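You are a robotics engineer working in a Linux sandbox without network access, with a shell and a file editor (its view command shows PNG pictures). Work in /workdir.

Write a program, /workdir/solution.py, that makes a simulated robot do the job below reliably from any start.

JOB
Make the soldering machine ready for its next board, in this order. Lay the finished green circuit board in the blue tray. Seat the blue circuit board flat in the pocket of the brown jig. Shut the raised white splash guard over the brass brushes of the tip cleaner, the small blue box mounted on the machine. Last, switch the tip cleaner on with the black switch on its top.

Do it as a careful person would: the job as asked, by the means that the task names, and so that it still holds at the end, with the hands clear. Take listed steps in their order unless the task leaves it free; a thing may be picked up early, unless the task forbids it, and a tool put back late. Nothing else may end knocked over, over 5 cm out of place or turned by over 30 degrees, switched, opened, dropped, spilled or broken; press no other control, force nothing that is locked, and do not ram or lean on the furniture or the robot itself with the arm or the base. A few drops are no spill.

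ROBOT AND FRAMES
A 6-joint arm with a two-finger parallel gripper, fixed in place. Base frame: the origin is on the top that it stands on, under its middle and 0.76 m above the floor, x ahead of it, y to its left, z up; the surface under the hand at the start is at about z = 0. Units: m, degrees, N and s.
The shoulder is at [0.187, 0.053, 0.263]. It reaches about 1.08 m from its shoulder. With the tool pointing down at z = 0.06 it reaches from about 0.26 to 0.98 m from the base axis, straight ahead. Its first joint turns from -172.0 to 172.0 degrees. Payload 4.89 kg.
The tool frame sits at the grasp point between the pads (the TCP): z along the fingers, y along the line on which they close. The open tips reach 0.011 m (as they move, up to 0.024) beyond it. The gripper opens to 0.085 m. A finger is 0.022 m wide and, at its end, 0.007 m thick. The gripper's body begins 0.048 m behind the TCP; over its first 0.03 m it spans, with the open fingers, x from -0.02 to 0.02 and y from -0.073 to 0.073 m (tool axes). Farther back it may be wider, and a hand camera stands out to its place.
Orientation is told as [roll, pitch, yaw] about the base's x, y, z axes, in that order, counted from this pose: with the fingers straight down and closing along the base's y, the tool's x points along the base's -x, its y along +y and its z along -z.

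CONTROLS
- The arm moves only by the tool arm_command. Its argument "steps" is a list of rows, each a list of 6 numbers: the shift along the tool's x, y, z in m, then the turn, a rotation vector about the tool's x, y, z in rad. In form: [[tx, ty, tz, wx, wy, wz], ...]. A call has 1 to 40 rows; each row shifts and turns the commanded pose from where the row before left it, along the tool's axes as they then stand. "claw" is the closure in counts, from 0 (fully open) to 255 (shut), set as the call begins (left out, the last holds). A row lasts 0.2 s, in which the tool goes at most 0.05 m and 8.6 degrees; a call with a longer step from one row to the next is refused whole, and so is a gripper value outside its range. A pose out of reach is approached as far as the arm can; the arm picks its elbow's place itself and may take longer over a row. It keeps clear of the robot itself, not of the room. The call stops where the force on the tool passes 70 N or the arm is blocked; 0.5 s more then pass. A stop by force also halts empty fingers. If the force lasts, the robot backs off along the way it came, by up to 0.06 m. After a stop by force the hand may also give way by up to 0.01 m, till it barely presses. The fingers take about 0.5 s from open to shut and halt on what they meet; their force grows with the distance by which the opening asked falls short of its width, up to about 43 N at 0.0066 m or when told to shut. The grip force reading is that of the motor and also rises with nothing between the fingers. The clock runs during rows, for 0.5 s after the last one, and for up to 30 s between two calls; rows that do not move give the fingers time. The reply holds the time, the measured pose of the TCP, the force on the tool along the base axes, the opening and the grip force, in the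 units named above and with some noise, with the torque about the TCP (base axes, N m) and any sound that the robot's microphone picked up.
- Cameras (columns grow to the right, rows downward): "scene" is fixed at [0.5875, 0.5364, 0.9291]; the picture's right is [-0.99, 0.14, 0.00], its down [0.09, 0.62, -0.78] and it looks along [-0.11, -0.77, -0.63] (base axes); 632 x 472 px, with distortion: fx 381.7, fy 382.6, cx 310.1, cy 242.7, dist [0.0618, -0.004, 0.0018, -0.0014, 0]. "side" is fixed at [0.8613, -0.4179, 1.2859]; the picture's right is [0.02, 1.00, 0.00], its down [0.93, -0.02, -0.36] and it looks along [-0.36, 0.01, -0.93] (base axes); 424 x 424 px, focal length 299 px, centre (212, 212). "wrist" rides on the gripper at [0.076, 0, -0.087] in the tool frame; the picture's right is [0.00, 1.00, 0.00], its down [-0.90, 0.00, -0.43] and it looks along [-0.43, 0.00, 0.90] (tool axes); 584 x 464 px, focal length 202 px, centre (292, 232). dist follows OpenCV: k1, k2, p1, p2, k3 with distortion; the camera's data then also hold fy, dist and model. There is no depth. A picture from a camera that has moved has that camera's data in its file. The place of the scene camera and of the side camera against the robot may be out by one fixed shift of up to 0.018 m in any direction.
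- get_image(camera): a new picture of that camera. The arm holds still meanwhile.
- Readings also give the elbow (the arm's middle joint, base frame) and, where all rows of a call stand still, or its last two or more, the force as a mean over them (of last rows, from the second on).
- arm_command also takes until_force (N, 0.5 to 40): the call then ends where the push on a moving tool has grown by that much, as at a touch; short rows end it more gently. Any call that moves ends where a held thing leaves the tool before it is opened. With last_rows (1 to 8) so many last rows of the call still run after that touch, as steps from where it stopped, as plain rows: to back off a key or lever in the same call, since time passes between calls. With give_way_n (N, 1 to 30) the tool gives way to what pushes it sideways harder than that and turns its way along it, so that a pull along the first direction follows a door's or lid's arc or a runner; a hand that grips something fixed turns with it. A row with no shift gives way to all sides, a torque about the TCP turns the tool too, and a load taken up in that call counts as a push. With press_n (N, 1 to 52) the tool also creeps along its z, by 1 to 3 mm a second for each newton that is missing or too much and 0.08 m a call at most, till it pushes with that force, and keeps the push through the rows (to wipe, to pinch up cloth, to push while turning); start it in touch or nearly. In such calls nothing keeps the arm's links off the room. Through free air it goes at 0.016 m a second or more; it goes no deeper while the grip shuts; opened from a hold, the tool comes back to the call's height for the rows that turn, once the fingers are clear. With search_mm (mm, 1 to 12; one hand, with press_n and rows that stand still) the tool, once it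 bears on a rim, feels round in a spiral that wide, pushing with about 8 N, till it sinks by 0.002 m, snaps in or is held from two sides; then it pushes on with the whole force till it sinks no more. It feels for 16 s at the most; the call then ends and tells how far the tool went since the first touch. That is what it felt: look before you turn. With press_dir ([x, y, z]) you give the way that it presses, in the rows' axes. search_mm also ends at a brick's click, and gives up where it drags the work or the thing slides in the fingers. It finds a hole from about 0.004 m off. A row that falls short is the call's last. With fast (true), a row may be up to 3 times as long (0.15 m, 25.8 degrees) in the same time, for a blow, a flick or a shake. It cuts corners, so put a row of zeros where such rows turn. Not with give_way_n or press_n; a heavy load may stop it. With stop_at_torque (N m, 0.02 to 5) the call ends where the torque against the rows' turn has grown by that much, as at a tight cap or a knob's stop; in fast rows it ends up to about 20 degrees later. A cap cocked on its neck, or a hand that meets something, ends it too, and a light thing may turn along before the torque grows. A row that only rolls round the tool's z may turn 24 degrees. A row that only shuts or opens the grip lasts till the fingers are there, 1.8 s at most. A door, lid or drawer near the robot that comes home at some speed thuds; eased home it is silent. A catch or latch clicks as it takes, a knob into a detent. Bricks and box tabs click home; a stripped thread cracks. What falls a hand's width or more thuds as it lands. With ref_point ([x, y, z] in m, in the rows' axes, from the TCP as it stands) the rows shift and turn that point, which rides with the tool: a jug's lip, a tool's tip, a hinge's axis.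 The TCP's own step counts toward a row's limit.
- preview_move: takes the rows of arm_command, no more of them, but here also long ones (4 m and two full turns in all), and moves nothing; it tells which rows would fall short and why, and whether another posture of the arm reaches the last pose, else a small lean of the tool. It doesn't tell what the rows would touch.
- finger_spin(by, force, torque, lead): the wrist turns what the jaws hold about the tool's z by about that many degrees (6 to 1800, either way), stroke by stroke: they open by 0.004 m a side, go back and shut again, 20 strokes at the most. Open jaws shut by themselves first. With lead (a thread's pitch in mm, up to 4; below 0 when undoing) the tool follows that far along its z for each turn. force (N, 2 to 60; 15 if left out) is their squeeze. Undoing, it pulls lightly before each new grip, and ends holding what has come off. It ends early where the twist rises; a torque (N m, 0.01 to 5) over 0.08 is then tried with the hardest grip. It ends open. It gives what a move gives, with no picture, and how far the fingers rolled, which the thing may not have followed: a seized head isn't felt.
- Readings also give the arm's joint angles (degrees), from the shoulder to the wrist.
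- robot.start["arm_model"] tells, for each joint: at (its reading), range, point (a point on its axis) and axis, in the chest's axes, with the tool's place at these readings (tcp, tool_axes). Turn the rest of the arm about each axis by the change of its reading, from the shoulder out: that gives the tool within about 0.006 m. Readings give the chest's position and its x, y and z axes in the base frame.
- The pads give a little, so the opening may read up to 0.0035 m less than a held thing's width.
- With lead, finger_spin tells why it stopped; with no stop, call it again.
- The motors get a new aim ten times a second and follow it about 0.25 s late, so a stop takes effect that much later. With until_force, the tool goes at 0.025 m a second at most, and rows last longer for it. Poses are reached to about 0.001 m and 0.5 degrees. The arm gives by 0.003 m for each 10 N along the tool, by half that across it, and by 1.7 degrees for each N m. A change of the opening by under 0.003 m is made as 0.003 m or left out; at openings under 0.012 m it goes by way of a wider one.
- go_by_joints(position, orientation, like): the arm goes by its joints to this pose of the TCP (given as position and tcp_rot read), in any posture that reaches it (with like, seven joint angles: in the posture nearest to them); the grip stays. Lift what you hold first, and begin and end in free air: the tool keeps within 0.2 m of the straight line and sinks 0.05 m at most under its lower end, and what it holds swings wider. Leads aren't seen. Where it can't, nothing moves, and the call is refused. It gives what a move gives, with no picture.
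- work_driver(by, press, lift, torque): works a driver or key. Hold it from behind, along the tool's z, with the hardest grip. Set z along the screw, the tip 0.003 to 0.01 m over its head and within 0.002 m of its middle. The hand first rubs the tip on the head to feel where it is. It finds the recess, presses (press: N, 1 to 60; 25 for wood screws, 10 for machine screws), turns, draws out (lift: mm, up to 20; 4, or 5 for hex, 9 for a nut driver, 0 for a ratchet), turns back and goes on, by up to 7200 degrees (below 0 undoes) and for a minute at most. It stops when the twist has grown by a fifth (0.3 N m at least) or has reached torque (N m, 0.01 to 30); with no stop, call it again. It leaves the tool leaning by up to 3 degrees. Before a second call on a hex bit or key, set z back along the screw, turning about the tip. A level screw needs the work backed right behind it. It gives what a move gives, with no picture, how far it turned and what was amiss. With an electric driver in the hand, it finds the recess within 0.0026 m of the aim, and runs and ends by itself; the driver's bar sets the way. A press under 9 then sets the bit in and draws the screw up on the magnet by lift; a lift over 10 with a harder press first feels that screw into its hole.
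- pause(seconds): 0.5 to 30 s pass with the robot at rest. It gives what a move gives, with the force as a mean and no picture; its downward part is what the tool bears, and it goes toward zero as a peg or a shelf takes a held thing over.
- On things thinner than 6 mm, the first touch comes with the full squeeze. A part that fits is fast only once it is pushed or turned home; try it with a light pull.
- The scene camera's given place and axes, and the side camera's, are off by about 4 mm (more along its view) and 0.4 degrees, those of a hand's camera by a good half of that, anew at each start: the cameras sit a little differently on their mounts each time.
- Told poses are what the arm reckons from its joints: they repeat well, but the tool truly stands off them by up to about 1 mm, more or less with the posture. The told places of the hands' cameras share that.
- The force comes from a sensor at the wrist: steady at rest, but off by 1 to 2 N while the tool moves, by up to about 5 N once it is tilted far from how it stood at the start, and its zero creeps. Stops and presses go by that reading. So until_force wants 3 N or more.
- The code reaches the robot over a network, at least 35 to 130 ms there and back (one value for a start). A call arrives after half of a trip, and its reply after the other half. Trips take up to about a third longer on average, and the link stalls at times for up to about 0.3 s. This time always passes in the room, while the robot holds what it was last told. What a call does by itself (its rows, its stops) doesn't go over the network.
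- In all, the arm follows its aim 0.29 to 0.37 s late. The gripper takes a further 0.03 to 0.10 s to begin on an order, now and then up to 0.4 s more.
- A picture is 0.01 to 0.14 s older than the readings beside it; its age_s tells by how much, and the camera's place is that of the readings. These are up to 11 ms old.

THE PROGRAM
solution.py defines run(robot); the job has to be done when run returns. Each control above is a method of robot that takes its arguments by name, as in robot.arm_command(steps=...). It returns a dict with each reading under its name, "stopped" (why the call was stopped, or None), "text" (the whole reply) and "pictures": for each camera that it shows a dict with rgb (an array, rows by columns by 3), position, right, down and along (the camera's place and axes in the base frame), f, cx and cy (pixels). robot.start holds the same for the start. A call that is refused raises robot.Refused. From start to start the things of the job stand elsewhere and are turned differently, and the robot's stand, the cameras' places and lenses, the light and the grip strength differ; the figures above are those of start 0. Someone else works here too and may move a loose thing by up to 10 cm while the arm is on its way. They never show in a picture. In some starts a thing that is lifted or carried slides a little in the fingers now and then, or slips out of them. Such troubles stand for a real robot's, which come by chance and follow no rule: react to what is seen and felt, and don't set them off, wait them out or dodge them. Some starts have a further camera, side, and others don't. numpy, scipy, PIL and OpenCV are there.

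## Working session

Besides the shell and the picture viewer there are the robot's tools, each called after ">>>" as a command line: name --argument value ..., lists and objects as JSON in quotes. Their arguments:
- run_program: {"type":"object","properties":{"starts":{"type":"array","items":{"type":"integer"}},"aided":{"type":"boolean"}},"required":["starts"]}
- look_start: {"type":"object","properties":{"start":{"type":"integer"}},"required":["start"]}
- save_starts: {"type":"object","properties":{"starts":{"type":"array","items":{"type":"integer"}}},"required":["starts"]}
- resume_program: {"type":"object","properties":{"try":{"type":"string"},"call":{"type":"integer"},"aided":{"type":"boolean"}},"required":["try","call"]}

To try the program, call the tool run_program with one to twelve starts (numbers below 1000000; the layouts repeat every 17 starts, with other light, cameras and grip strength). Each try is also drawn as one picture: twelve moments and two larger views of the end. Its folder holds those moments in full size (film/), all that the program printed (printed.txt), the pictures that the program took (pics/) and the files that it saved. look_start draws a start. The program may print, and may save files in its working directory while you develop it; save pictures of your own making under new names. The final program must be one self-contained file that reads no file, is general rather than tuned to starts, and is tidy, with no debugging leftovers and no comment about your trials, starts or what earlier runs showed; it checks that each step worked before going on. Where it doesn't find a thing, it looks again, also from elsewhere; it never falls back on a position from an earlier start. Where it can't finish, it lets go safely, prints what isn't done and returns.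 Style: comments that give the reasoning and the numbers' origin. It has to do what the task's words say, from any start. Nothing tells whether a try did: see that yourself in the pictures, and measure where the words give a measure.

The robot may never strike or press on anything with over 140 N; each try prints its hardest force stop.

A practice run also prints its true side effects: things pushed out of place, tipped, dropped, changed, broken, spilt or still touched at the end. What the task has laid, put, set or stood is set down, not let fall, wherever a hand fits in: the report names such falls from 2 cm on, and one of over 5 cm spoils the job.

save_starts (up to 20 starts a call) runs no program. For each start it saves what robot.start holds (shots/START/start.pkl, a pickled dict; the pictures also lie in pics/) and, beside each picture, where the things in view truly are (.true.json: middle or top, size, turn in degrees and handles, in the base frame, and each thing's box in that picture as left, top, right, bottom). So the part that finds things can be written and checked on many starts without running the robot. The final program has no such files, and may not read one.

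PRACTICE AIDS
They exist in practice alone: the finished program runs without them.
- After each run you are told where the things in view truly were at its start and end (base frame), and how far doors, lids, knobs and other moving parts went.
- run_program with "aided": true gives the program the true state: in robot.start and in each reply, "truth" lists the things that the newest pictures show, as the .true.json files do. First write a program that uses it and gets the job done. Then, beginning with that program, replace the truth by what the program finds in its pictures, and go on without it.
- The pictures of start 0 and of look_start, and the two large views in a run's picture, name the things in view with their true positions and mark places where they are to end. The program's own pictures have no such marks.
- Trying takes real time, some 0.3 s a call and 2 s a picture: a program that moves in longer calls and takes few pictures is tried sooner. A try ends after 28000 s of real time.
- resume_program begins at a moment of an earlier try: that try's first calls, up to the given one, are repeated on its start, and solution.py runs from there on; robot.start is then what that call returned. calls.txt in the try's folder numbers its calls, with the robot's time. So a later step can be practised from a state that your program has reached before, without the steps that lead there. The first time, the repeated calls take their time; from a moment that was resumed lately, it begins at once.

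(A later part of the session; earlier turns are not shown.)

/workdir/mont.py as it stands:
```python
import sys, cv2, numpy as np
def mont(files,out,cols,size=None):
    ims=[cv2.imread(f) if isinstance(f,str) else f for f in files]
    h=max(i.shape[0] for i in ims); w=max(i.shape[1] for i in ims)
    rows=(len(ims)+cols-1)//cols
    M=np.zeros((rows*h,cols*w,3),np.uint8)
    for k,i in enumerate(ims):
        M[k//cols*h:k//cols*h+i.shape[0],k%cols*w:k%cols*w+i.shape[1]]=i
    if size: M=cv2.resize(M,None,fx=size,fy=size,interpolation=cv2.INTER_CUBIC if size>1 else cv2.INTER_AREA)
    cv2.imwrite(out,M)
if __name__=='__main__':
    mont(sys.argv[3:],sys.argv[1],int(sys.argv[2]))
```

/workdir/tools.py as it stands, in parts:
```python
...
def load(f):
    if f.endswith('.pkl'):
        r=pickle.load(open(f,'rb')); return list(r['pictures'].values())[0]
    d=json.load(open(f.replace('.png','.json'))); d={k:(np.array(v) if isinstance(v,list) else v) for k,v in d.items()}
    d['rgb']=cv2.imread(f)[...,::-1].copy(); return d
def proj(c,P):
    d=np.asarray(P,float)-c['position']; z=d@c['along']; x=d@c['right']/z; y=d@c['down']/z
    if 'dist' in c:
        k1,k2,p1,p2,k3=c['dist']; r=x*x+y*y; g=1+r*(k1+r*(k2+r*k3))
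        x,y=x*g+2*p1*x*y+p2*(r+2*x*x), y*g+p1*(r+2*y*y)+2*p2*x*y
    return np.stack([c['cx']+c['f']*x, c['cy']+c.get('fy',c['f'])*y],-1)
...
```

```bash
cd /workdir; grep -v '^grip' runs/003_start12/printed.txt | cut -c1-170 | sed -n 11,70p; grep '^grip' runs/003_start12/printed.txt | sed 's/|.*grip_width/ /' | cut -c1-60; python3 - <<'E'
from tools import *
R='runs/003_start12/'
mont([load(R+f'c{k}.pkl')['rgb'][...,::-1] for k in range(9)],'v/a.png',3)
E
```

```text
go [0.6828 0.1378 0.2515] [-0. 25. 45.] -> [0.6826, 0.1375, 0.2515] [0.0, 25.0, 45.3] None F [0.9, -1.7, 0.3] w 0.0853 0.0 [6.2, 34.7, 0.0, 71.1, 86.0, 105.5, -36.3] t 25
go [0.6841 0.1391 0.26  ] [-25.   0.  45.] -> [0.6842, 0.1395, 0.2592] [-25.1, 0.0, 44.9] None F [-0.6, -0.3, 1.8] w 0.0853 0.0 [7.9, 20.4, 0.0, 101.9, 138.1, 109.8, -39.
go [0.67  0.125 0.25 ] [ 0.  0. 45.] -> [0.6699, 0.1252, 0.2511] [0.0, -0.2, 45.0] None F [0.1, -0.2, 0.4] w 0.0853 0.0 [-0.9, 21.0, 0.0, 94.2, 115.3, 89.8, -45.9] t 28.5
go [0.67  0.125 0.25 ] [ 0.  0. 45.] -> [0.6699, 0.1251, 0.249] [-0.2, 0.3, 45.0] None F [0.9, -0.7, 0.6] w 0.0853 0.1 [-0.7, 21.3, 0.0, 94.1, 115.3, 90.3, -45.8] t 29.4 
go [0.67  0.125 0.25 ] [ 0.  0. 45.] -> [0.6698, 0.1249, 0.2499] [0.1, -0.2, 45.0] None F [0.6, -0.5, 0.6] w 0.0853 0.0 [-0.9, 21.1, 0.0, 94.2, 115.4, 89.8, -45.9] t 30.4
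go [0.67  0.125 0.25 ] [ 0.  0. 45.] -> [0.6708, 0.1247, 0.251] [0.1, -0.2, 45.0] None F [0.5, -0.8, 0.5] w 0.0853 0.2 [-1.0, 21.2, 0.0, 94.0, 115.2, 89.8, -46.0] t 31.3 
go [0.67  0.125 0.25 ] [ 0.  0. 45.] -> [0.6701, 0.1251, 0.2498] [-0.2, 0.3, 45.0] None F [0.3, -1.0, 0.6] w 0.0853 0.0 [-0.7, 21.3, 0.0, 94.0, 115.2, 90.3, -45.7] t 32.2
go [0.67  0.125 0.25 ] [ 0.  0. 45.] -> [0.67, 0.1251, 0.2498] [0.1, -0.2, 45.0] None F [0.2, -0.9, 0.5] w 0.0853 0.1 [-0.9, 21.1, 0.0, 94.2, 115.4, 89.8, -45.9] t 33.1 [
zero [0.67, 0.125, 0.2498] [0.1, -0.2, 45.0]
zero [0.67, 0.125, 0.2498] [0.1, -0.2, 45.0]
zero [0.67, 0.125, 0.2498] [0.1, -0.2, 45.0]
x.3 [0.67, 0.125, 0.2498] [0.1, -0.2, 45.0]
x.3 [0.6686, 0.1244, 0.2498] [0.1, -0.2, 45.0]
x.3 [0.6687, 0.1244, 0.2497] [0.1, -0.2, 45.0]
x.3 [0.6686, 0.1244, 0.2498] [0.1, -0.2, 45.0]
x.3 [0.6684, 0.1234, 0.2497] [0.1, -0.2, 45.0]
pause [0.6684, 0.1236, 0.2496] [0.1, -0.2, 45.0]
pause [0.6684, 0.1236, 0.2497] [0.1, -0.2, 45.0]
pause [0.6684, 0.1236, 0.2497] [0.1, -0.2, 45.0]
z2 [0.6684, 0.1237, 0.2474] [0.1, -0.2, 45.0]
z2 [0.6685, 0.1235, 0.2453] [0.1, -0.2, 45.0]
z2 [0.6685, 0.1237, 0.2432] [0.1, -0.2, 45.0]
z2 [0.668, 0.1237, 0.2412] [0.1, -0.2, 45.0]
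go [0.67  0.125 0.4  ] [ 0.  0. 45.] -> [0.6707, 0.125, 0.4006] [0.0, -0.2, 45.0] None F [0.7, -0.3, 0.6] w 0.0853 0.1 [-0.9, 16.0, 0.0, 78.3, 94.4, 89.8, -45.9] t 48.7 [
0 [0.69070419 0.35076516 0.3553853 ] [1.90833281e-14 6.12698769e+00 4.50000000e+01]
go [0.6707 0.125  0.42  ] [-0.  -0.2 45. ] -> [0.6709, 0.1247, 0.4197] [0.0, -0.2, 45.0] None F [-0.1, -0.5, -0.4] w 0.0853 0.0 [-0.9, 15.9, 0.0, 75.6, 91.6, 89.8, -45.9]
go [0.6907 0.3508 0.42  ] [ 0.   6.1 45. ] -> [0.6909, 0.3515, 0.4191] [0.0, 6.2, 45.0] None F [0.7, -0.8, -0.1] w 0.0853 0.0 [19.3, 35.8, 0.0, 45.1, 75.3, 92.7, -25.5] t
go [0.6907 0.3508 0.3554] [ 0.   6.1 45. ] -> [0.691, 0.3501, 0.3561] [0.1, 6.1, 45.0] None F [0.7, -1.0, 1.1] w 0.0853 0.0 [19.2, 34.9, 0.0, 55.9, 85.2, 92.5, -25.7] t 5
1 [0.69937125 0.36798194 0.30524063] [-6.88597632  6.79631713 41.89061208]
go [0.691  0.3501 0.42  ] [ 0.1  6.1 45. ] -> [0.6902, 0.351, 0.4199] [0.1, 6.1, 45.0] None F [0.8, -0.5, -0.5] w 0.0853 0.1 [19.3, 35.6, 0.0, 45.4, 75.5, 92.6, -25.6] t 
go [0.6994 0.368  0.42  ] [-6.9  6.8 41.9] -> [0.6997, 0.3683, 0.4197] [-6.8, 6.9, 42.0] None F [0.2, -0.5, 1.3] w 0.0853 0.0 [22.3, 38.3, 0.0, 41.6, 75.7, 98.7, -19.8] t
go [0.6994 0.368  0.3052] [-6.9  6.8 41.9] -> [0.6998, 0.367, 0.305] [-6.8, 6.9, 42.1] None F [0.5, -0.7, 1.5] w 0.0853 0.1 [22.3, 37.7, 0.0, 59.3, 92.8, 98.7, -19.9] t 5
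2 [0.69900343 0.40988131 0.28388105] [-2.01167613  7.49679457 44.09278668]
go [0.6998 0.367  0.42  ] [-6.8  6.9 42.1] -> [0.6991, 0.3673, 0.4203] [-7.2, 6.9, 41.6] None F [0.7, -0.7, 0.8] w 0.0853 0.0 [22.4, 38.1, 0.0, 41.8, 75.8, 99.0, -19.3] t
go [0.699  0.4099 0.42  ] [-2.   7.5 44.1] -> [0.6987, 0.4095, 0.4199] [-2.0, 7.4, 44.3] None F [0.8, -1.0, -0.4] w 0.0853 0.0 [23.9, 44.7, 0.0, 29.6, 68.1, 94.4, -20.3] 
go [0.699  0.4099 0.2839] [-2.   7.5 44.1] -> [0.6992, 0.411, 0.2863] [-2.1, 7.5, 44.2] None F [-0.1, 0.0, 4.2] w 0.0853 0.8 [24.0, 42.7, 0.0, 52.9, 89.3, 94.5, -20.1] t 
3 [0.68604688 0.36068314 0.33637038] [  0.          -2.48023712 -45.        ]
go [0.6992 0.411  0.42  ] [-2.1  7.5 44.2] -> [0.6996, 0.41, 0.4181] [-1.7, 7.5, 44.3] None F [0.2, -1.3, 0.5] w 0.0853 0.1 [23.9, 45.1, 0.0, 29.2, 67.9, 94.2, -20.3] t 6
go [0.686  0.3607 0.42  ] [  0.   -2.5 -45. ] -> [0.6854, 0.3613, 0.419] [0.1, -2.5, -45.2] None F [0.5, -0.2, 0.7] w 0.0853 0.0 [20.1, 30.5, 0.0, 55.1, 86.7, 92.3, 65.2]
go [0.686  0.3607 0.3364] [  0.   -2.5 -45. ] -> [0.6866, 0.3603, 0.3374] [0.1, -2.5, -45.1] None F [0.6, -0.4, 0.7] w 0.0853 0.0 [20.0, 30.9, 0.0, 66.5, 98.5, 92.2, 65.0
4 [0.67990072 0.36682929 0.32884043] [-3.18055468e-15 -1.08368038e+01 -4.50000000e+01]
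go [0.6866 0.3603 0.42  ] [  0.1  -2.5 -45.1] -> [0.6867, 0.3601, 0.4194] [-0.1, -2.5, -45.0] None F [-0.2, -0.9, 0.1] w 0.0853 0.0 [20.0, 30.7, 0.0, 54.7, 86.4, 92.3, 65
go [0.6799 0.3668 0.42  ] [ -0.  -10.8 -45. ] -> [0.6795, 0.3675, 0.4209] [0.0, -10.8, -45.0] None F [-0.2, -0.9, 0.8] w 0.0853 0.0 [23.3, 29.0, 0.0, 58.5, 91.6, 100.0, 6
go [0.6799 0.3668 0.3288] [ -0.  -10.8 -45. ] -> [0.6799, 0.3666, 0.3289] [0.0, -10.8, -45.1] None F [0.2, -0.2, 1.5] w 0.0853 0.1 [23.3, 30.0, 0.0, 70.6, 104.6, 100.0, 6
5 [0.68300965 0.35339549 0.40151876] [0.         9.62386486 0.        ]
go [0.6799 0.3666 0.42  ] [ -0.  -10.8 -45.1] -> [0.6797, 0.3663, 0.4193] [0.1, -10.8, -45.0] None F [0.5, -0.7, 0.5] w 0.0853 0.0 [23.3, 28.9, 0.0, 58.9, 91.9, 100.0, 67
go [0.683  0.3534 0.42  ] [0.  9.6 0. ] -> [0.6833, 0.3539, 0.4202] [-0.3, 9.5, 0.0] None F [0.2, -0.1, 0.4] w 0.0853 0.1 [17.9, 37.1, 0.0, 42.2, 70.2, 87.4, 17.7] t 72.5
go [0.683  0.3534 0.4015] [0.  9.6 0. ] -> [0.6831, 0.3529, 0.4012] [-0.2, 9.6, 0.0] None F [0.3, -0.5, 0.6] w 0.0853 0.1 [17.8, 36.5, 0.0, 46.0, 73.2, 87.3, 17.5] t 73.5
6 [0.68371519 0.31476625 0.37236278] [ 1.6353041  -6.61057912 70.82769979]
go [0.6831 0.3529 0.42  ] [-0.2  9.6  0. ] -> [0.6832, 0.3533, 0.4204] [-0.1, 9.7, 0.1] None F [0.9, -0.5, -0.2] w 0.0853 0.0 [17.8, 37.1, 0.0, 42.2, 70.0, 87.1, 17.5] t 
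go [0.6837 0.3148 0.42  ] [ 1.6 -6.6 70.8] -> [0.684, 0.315, 0.4195] [1.6, -6.5, 70.7] None F [0.2, 1.0, 0.5] w 0.0853 0.1 [13.5, 24.9, 0.0, 63.9, 91.0, 83.6, -57.2] t 77
go [0.6837 0.3148 0.3724] [ 1.6 -6.6 70.8] -> [0.6829, 0.3143, 0.3729] [1.8, -6.9, 70.6] None F [0.9, 0.5, 0.2] w 0.0853 0.0 [13.3, 24.9, 0.0, 70.8, 98.0, 83.2, -57.3] t 
7 [0.72384776 0.32288226 0.37382609] [ 1.27222187e-14 -7.60683365e+00  1.35000000e+02]
go [0.6829 0.3143 0.42  ] [ 1.8 -6.9 70.6] -> [0.6827, 0.3142, 0.42] [1.7, -6.9, 70.6] None F [0.2, 0.4, -0.2] w 0.0853 0.0 [13.3, 24.6, 0.0, 64.4, 91.3, 83.3, -57.3] t 7
go [0.7238 0.3229 0.42  ] [  0.   -7.6 135. ] -> [0.7245, 0.3236, 0.4195] [0.1, -7.7, 135.4] None F [0.4, -0.4, -0.3] w 0.0853 0.1 [13.4, 36.3, 0.0, 44.7, 76.8, 83.5, -12
go [0.7238 0.3229 0.3738] [  0.   -7.6 135. ] -> [0.7239, 0.3228, 0.3747] [0.0, -7.4, 134.7] None F [0.2, 0.6, 0.6] w 0.0853 0.0 [13.4, 35.3, 0.0, 53.1, 84.4, 83.7, -121.
8 [0.67851875 0.31965412 0.33741342] [  6.73718384 -15.71401725  48.82049208]
go [0.7239 0.3228 0.42  ] [  0.   -7.4 134.7] -> [0.7242, 0.3229, 0.4193] [0.0, -7.3, 134.7] None F [0.4, 0.1, -0.3] w 0.0853 0.1 [13.4, 35.9, 0.0, 45.4, 77.6, 83.7, -121
go [0.6785 0.3197 0.42  ] [  6.7 -15.7  48.8] -> [0.6784, 0.3192, 0.4204] [6.9, -15.7, 49.0] None F [0.5, 0.7, -0.6] w 0.0853 0.0 [10.9, 19.8, 0.0, 73.9, 101.9, 74.9, -38
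go [0.6785 0.3197 0.3374] [  6.7 -15.7  48.8] -> [0.6779, 0.3199, 0.3374] [6.9, -15.7, 48.5] None F [0.2, 0.9, -0.3] w 0.0853 0.1 [11.0, 21.7, 0.0, 83.7, 113.6, 75.0, -37
grip 0 t: 101.6  : 0.0853 | grasp_force: 0.0 | joint angles:
grip 20 t: 103.2  : 0.0792 | grasp_force: 0.1 | joint angles
grip 30 t: 104.5  : 0.0752 | grasp_force: 0.1 | joint angles
grip 40 t: 105.9  : 0.0721 | grasp_force: 0.1 | joint angles
grip 60 t: 107.5  : 0.0652 | grasp_force: 0.2 | joint angles
grip 128 t: 109.0  : 0.042 | grasp_force: 0.1 | joint angles
grip 200 t: 110.6  : 0.018 | grasp_force: 0.1 | joint angles
grip 255 t: 112.2  : 0.0 | grasp_force: 28.1 | joint angles:
grip 0 t: 114.0  : 0.0853 | grasp_force: 0.1 | joint angles:
```

View /workdir/v/a.png

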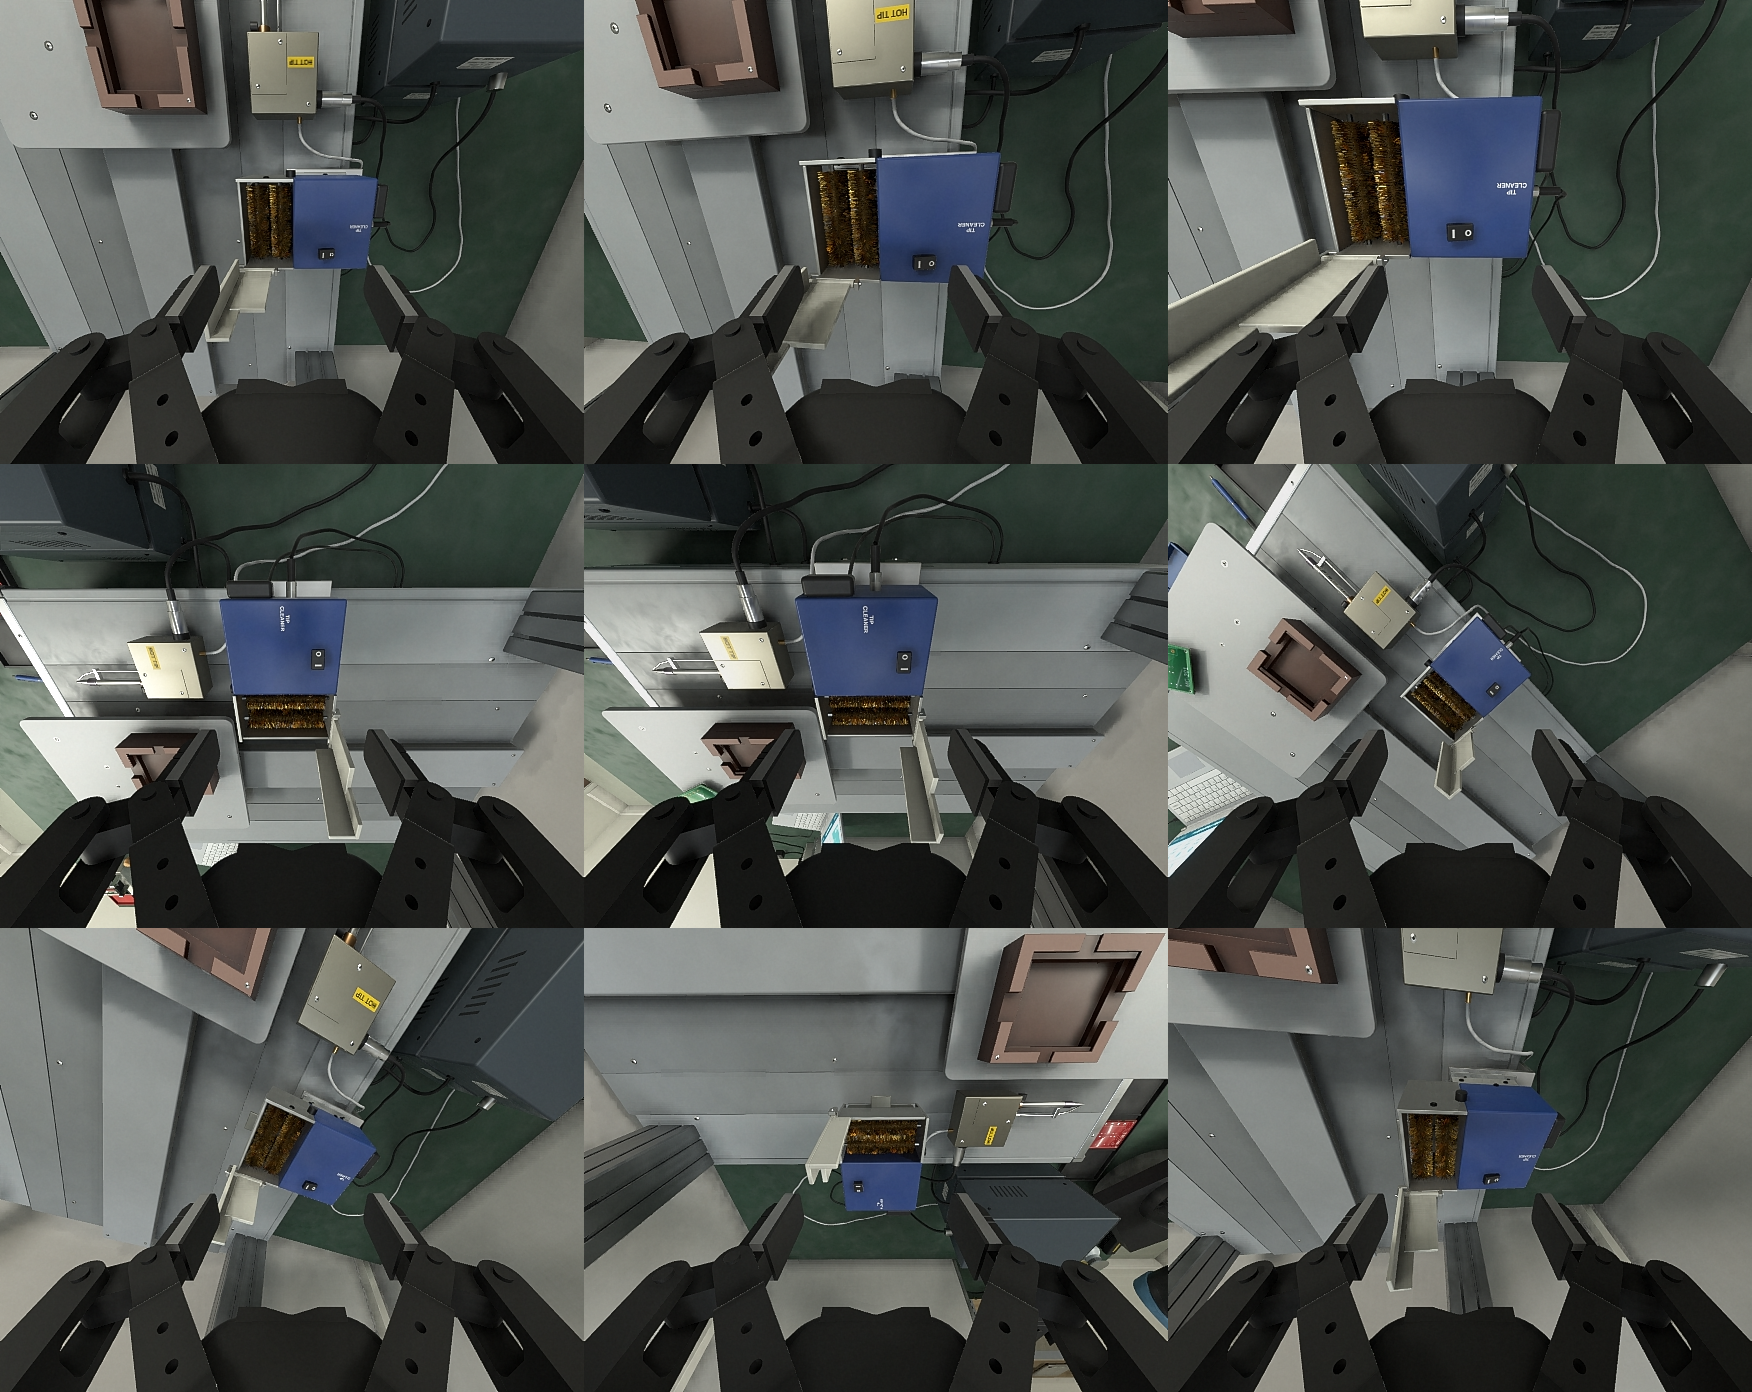

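```bash
cd /workdir; python3 - <<'E'
from tools import *
R='runs/003_start12/'
mont([load(R+f'{k}.pkl')['rgb'][...,::-1] for k in 'j0 j1 j2 j7 j8 j9 b1 g40 g255'.split()],'v/a.png',3)
z=lambda k,a,b,c,d,s:cv2.resize(load(R+k+'.pkl')['rgb'][a:b,c:d,::-1],None,fx=s,fy=s,interpolation=cv2.INTER_CUBIC)
mont([z('c2',200,270,260,340,8),z('c3',170,240,280,360,8),z('c7',160,280,200,350,4.5),z('c8',230,370,200,350,4),z('c4',230,380,280,430,4),z('c5',230,340,250,380,5)],'v/b.png',3)
E
```

```text
(no output)
```

View /workdir/v/a.png

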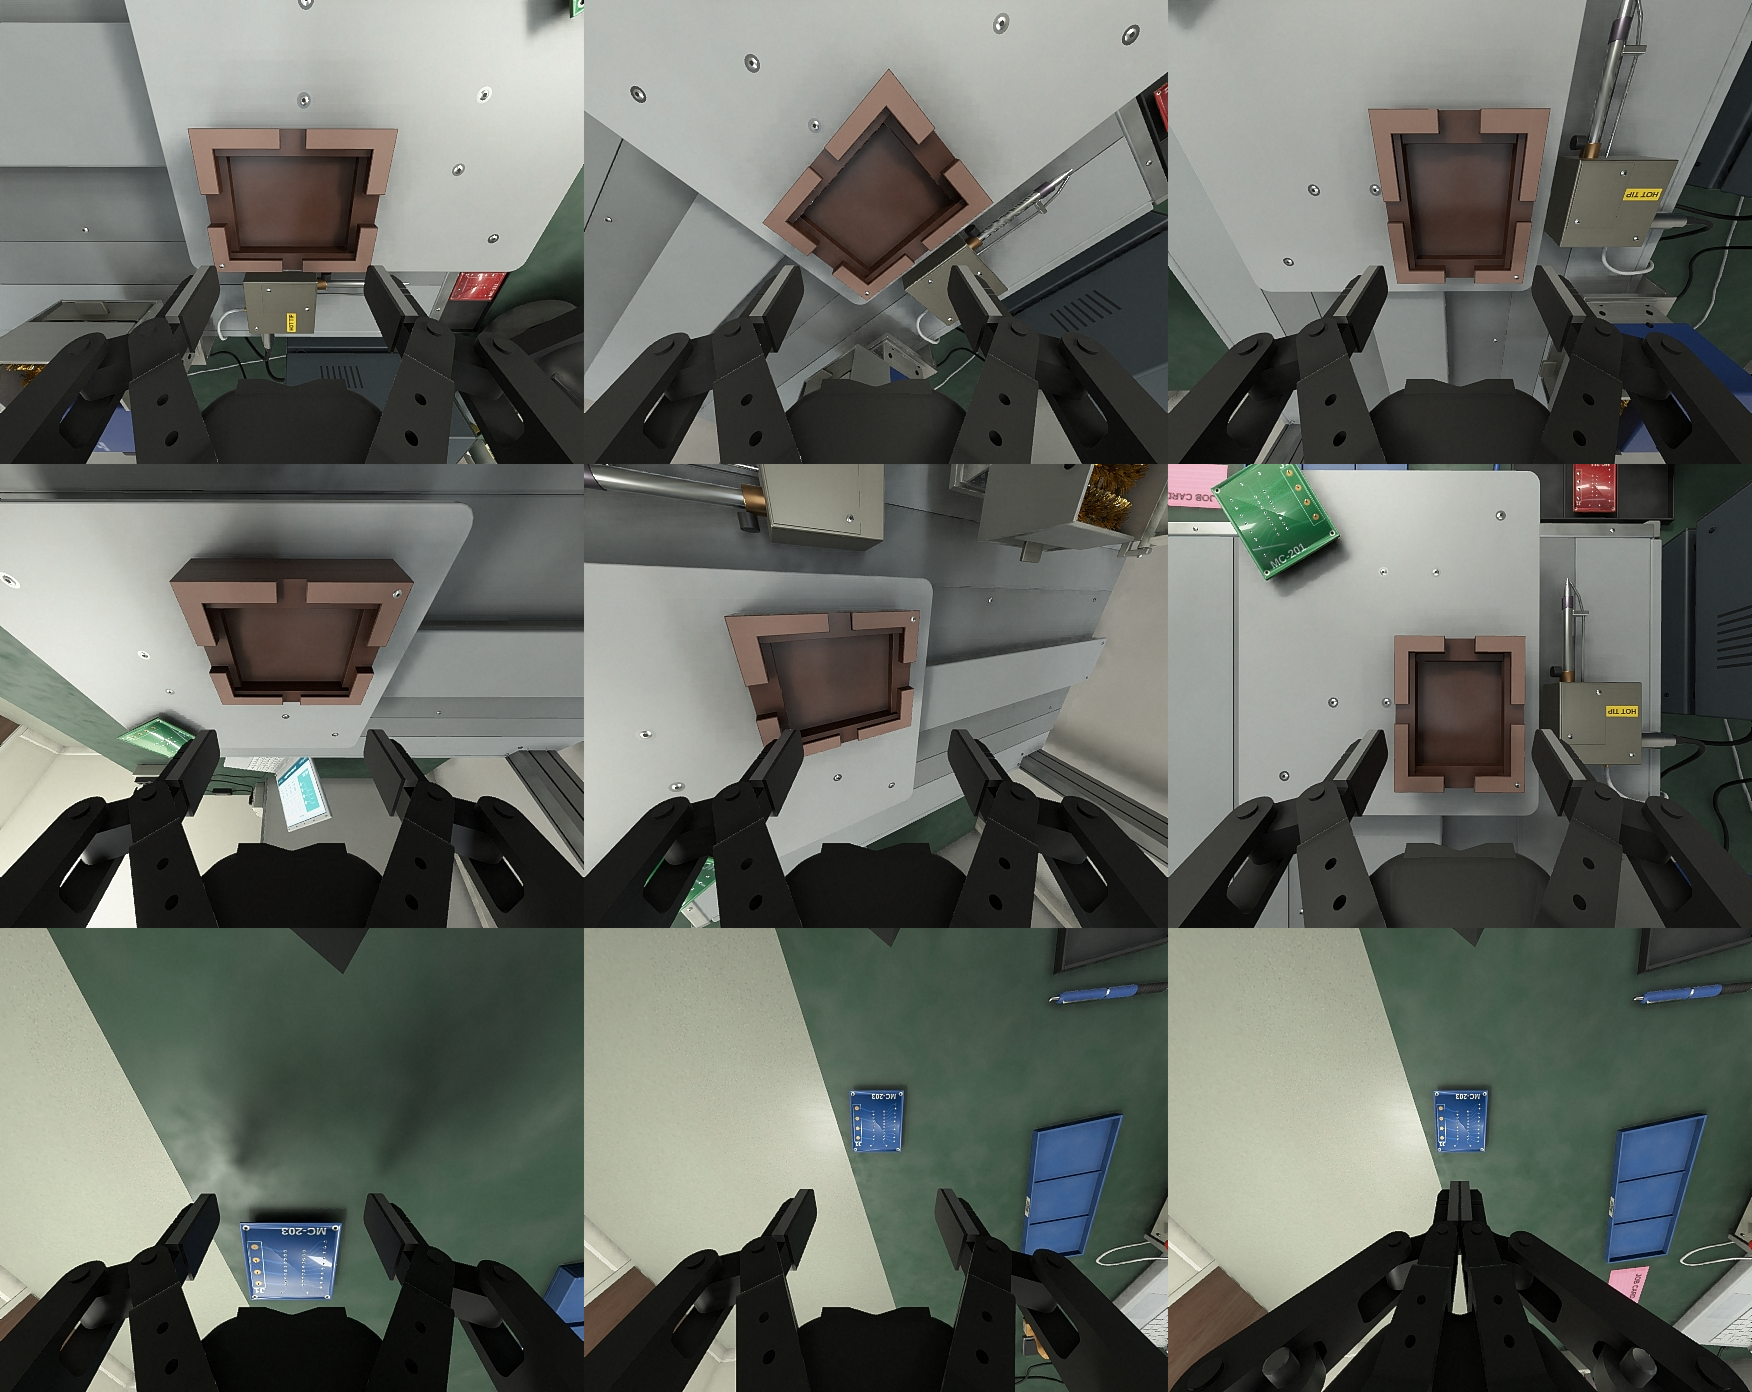

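View /workdir/v/b.png

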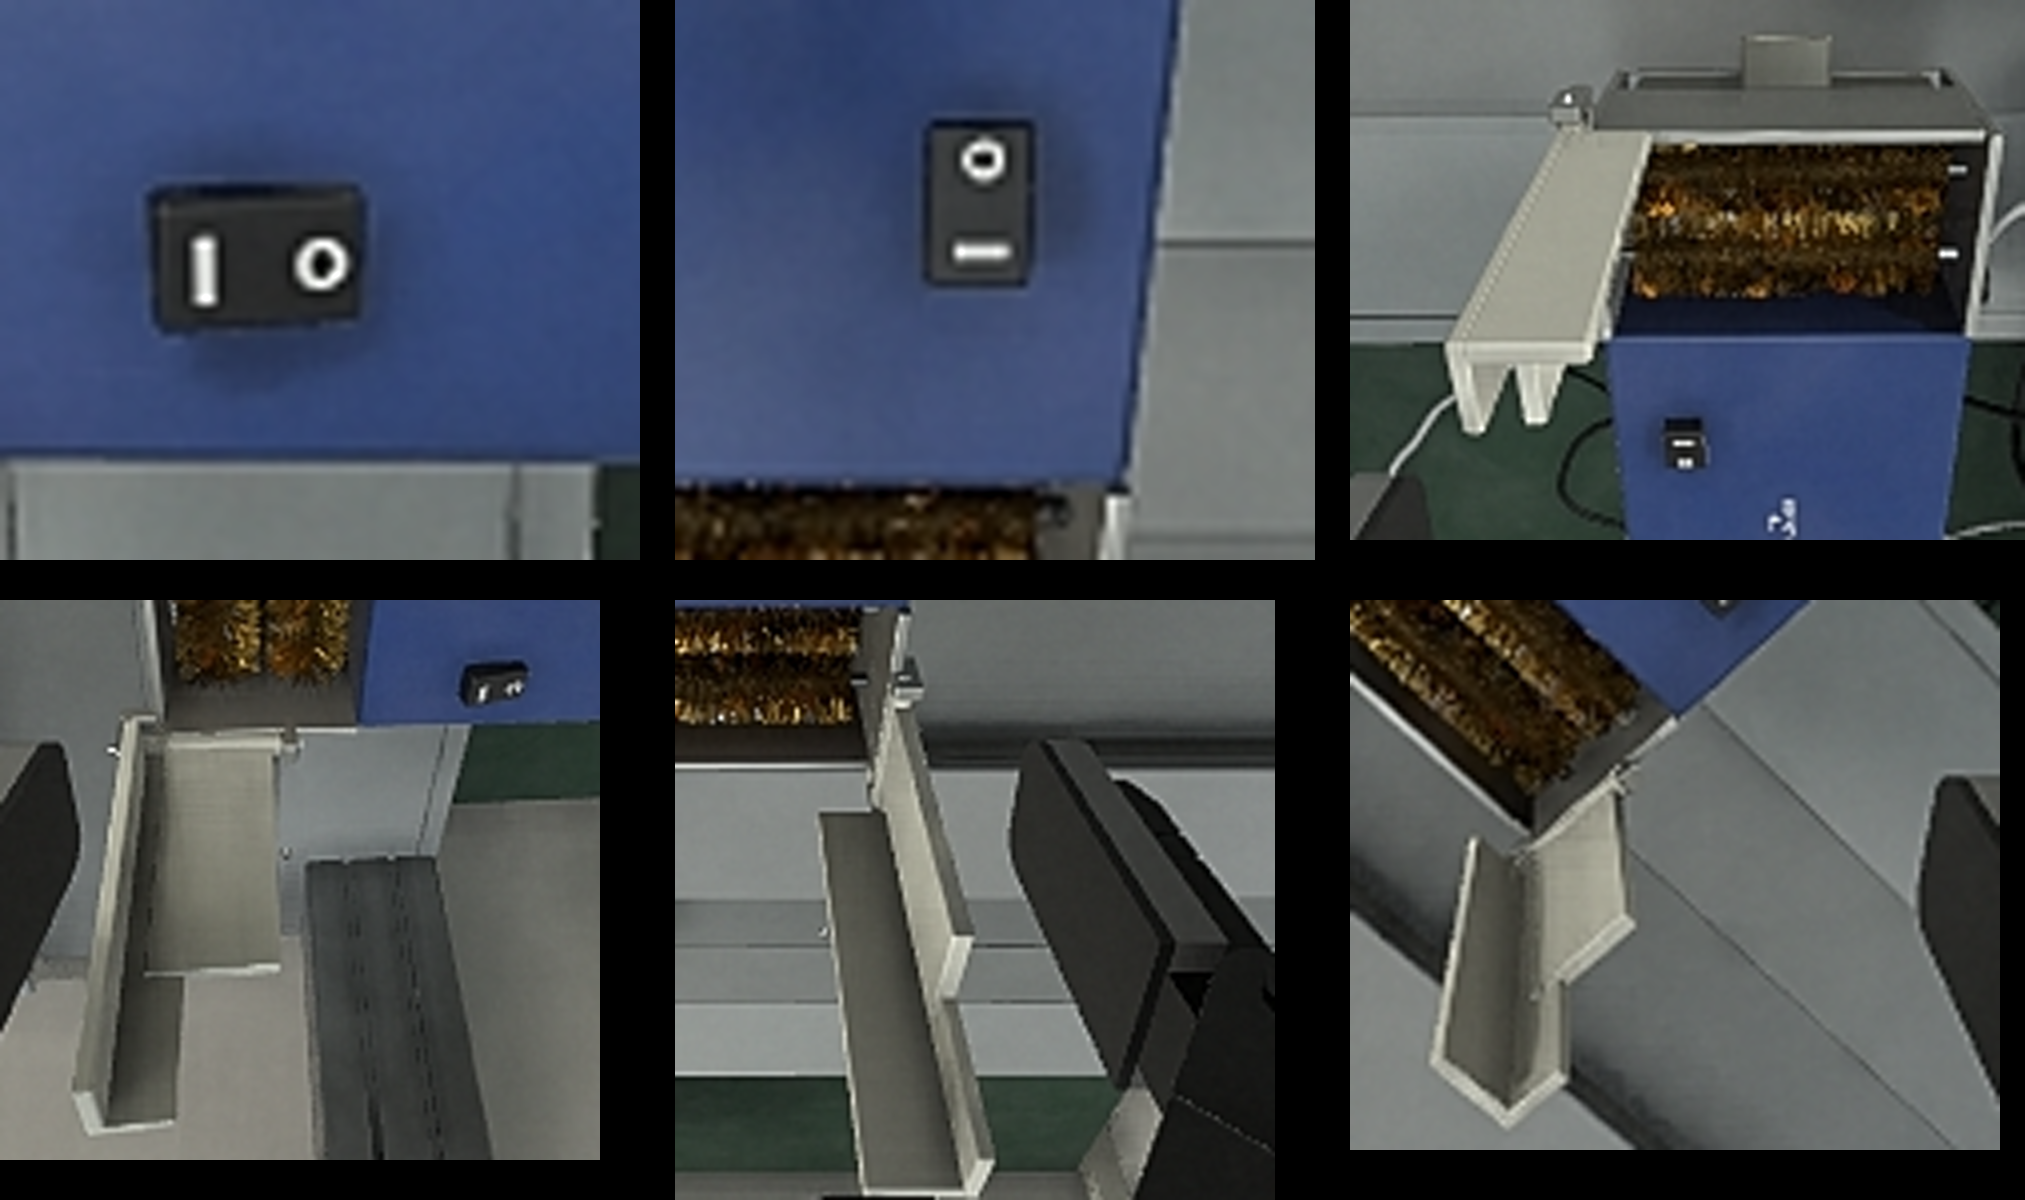

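```bash
cd /workdir; cat > ba.py <<'E'
from tools import *
from scipy.spatial.transform import Rotation as Rot
from scipy.optimize import least_squares
from scipy.ndimage import map_coordinates
def corr(c,q):
    C=np.array([c['right'],c['down'],c['along']]).T
    C=Rot.from_matrix(C).as_matrix()
    d=dict(c); d['position']=c['position']+C@q[:3]; C2=C@Rot.from_rotvec(q[3:6]).as_matrix()
    d['right'],d['down'],d['along']=C2.T
    if len(q)>6: d['f']=c['f']*(1+q[6])
    return d
def samp(im,uv):
    uv=(uv-.5).astype(np.float32)
    return np.stack([map_coordinates(im[...,k],[uv[...,1],uv[...,0]],order=1,mode='nearest') for k in range(im.shape[2])],-1)
def free(uv):
    u,v=uv[...,0],uv[...,1]
    return (u>4)&(u<580)&(v>4)&((v<258)|((abs(u-292)<62)&(v<360)))
def measure(c,segs,reach,w=None,gam=1):
    im=cv2.GaussianBlur((c['rgb'].astype(np.float32)/255)**gam,(0,0),.7)
    out=[]
    for i,(A,B) in enumerate(segs):
        a,b=proj(c,A),proj(c,B); L=np.linalg.norm(b-a)
        if L<6: continue
        s=np.linspace(2.5/L,1-2.5/L,max(2,int(L/3)))
        uv=proj(c,A+s[:,None]*(B-A)); t=(b-a)/L; n=np.array([t[1],-t[0]])
        ok=free(uv); s,uv=s[ok],uv[ok]
        if not len(s): continue
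        d=np.arange(-reach-.5,reach+.51,.25)
        pr=sum(samp(im,uv[:,None]+d[None,:,None]*n+k*t) for k in (-1,0,1))/3
        g=pr[:,4:]-pr[:,:-4]; dd=d[2:-2]
        g=np.linalg.norm(g,axis=2) if w is None else g@w
        k=g.argmax(1)
        for m in range(len(s)):
            if 0<k[m]<len(dd)-1 and g[m,k[m]]>0.008:
                y=np.maximum(g[m]-0.6*g[m,k[m]],0)*(abs(dd-dd[k[m]])<1.6); e=(y@dd)/y.sum()
                out.append((i,s[m],*(uv[m]+e*n),*n))
    return np.array(out)
def solve(pics,model,p0,freeidx,q0=np.zeros(7),qs=np.array([.003]*3+[.005]*3+[1e-5]),stages=((10,None),),gam=1):
    p=np.array(p0,float); q=q0.copy()
    for reach,w in stages:
        M=[measure(corr(c,q),model(p),reach,w,gam) for c in pics]
        def res(x):
            pp=p.copy(); pp[freeidx]=x[7:]; S=np.array(model(pp)); r=[]
            for c,m in zip(pics,M):
                if not len(m): continue
                i=m[:,0].astype(int); P=S[i,0]+m[:,1:2]*(S[i,1]-S[i,0])
                r.append(((proj(corr(c,x[:7]),P)-m[:,2:4])*m[:,4:6]).sum(1))
            return np.concatenate(r+[.3*(x[:7]-q0)/qs])
        o=least_squares(res,np.r_[q,p[freeidx]],loss='cauchy',f_scale=max(.3,reach/6),x_scale=1e-3)
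        q=o.x[:7]; p[freeidx]=o.x[7:]
    r=o.fun[:-7]; print('n',len(r),'mad px',np.median(abs(r)).round(3))
    return p,q,M
def draw(c,segs,s=3,box=None):
    im=cv2.resize(c['rgb'][...,::-1],None,fx=s,fy=s,interpolation=cv2.INTER_CUBIC)
    allp=[]
    for A,B in segs:
        a,b=proj(c,A)*s-.5,proj(c,B)*s-.5; allp+=[a,b]
        cv2.line(im,tuple((a*16).astype(int)),tuple((b*16).astype(int)),(0,255,0),1,cv2.LINE_AA,4)
    allp=np.array(allp); lo=np.maximum(allp.min(0)-30,0).astype(int); hi=(allp.max(0)+30).astype(int)
    return im[lo[1]:hi[1],lo[0]:hi[0]]
def poly(P): return [(P[i],P[(i+1)%len(P)]) for i in range(len(P))]
def place(p,segs):
    R=Rot.from_euler('z',p[3]).as_matrix(); return [(p[:3]+R@np.array(a),p[:3]+R@np.array(b)) for a,b in segs]
def jig(p):
    a,b,c,d,n1,n2=p[4:10]; S=[]
    for sx in (1,-1):
        for sy in (1,-1):
            P=[(a,b),(n1,b),(n1,d),(c,d),(c,n2),(a,n2)]
            P=[(x*sx,y*sy,0) for x,y in P]
            S+=poly(P if sx*sy>0 else P[::-1])
    return place(p,S)
RED=np.array([1,-1.,0])
if __name__=='__main__':
  np.set_printoptions(precision=5,suppress=True,linewidth=150)
  for gam in (1,2.2):
    pics=[load(f'runs/003_start12/j{k}.pkl') for k in range(11)]
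    p,q,M=solve(pics,jig,[.67,.125,.21,np.radians(-45),.047,.0565,.037,.045,.011,.007],list(range(10)),stages=((8,-RED),(4,-RED),(2,-RED),(1.5,None),(1.5,None)),gam=gam,qs=np.array([.003]*3+[.005]*3+[1e-2]))
    print(p,np.degrees(p[3]),q*1000)
    if gam==1: mont([draw(corr(c,q),jig(p)) for c in pics[:9]],'v/a.png',3); np.save('q12.npy',q)
    pics=[load(f'runs/002_start0/a{k}.pkl') for k in (0,1,2,3,4,6,9)]
    p,q,M=solve(pics,jig,[.465,-.612,.21,0,.047,.0565,.037,.045,.011,.007],list(range(10)),stages=((8,-RED),(4,-RED),(2,-RED),(1.5,None),(1.5,None)),gam=gam)
    print(p,np.degrees(p[3]),q*1000)
    if gam==1: np.save('q0.npy',q)
E
python3 ba.py
```

```text
n 2303 mad px 0.158
[ 0.66802  0.12598  0.21212 -0.77802  0.03714  0.04505  0.03532  0.04077 -0.01645 -0.06698] -44.577336314186894 [-0.22298 -0.00091  3.8521   4.16098  3.608   -4.96398  8.69112]
n 967 mad px 0.179
[ 0.45477 -0.61018  0.25436  0.00119  0.04838  0.04518  0.03628  0.05677  0.0224   0.00812] 0.06845046373257771 [ -2.90498  15.45133 -41.03964  -4.43085   3.62126   2.51412  -0.00032]
n 5209 mad px 0.162
[ 0.66804  0.12596  0.21212 -0.77875  0.0374   0.04538  0.03575  0.04247 -0.07493 -0.19467] -44.618885932168084 [-0.36523 -0.03769  4.17531  4.15986  4.27187 -4.18253  0.43064]
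n 562 mad px 0.148
[ 0.45906 -0.61019  0.20736  0.0019   0.04415  0.04533  0.04054  0.05674  0.01824  0.16704] 0.10868683585013693 [-2.98125 -4.15703  1.63558 -1.00048  4.3636   1.23164 -0.00018]
```

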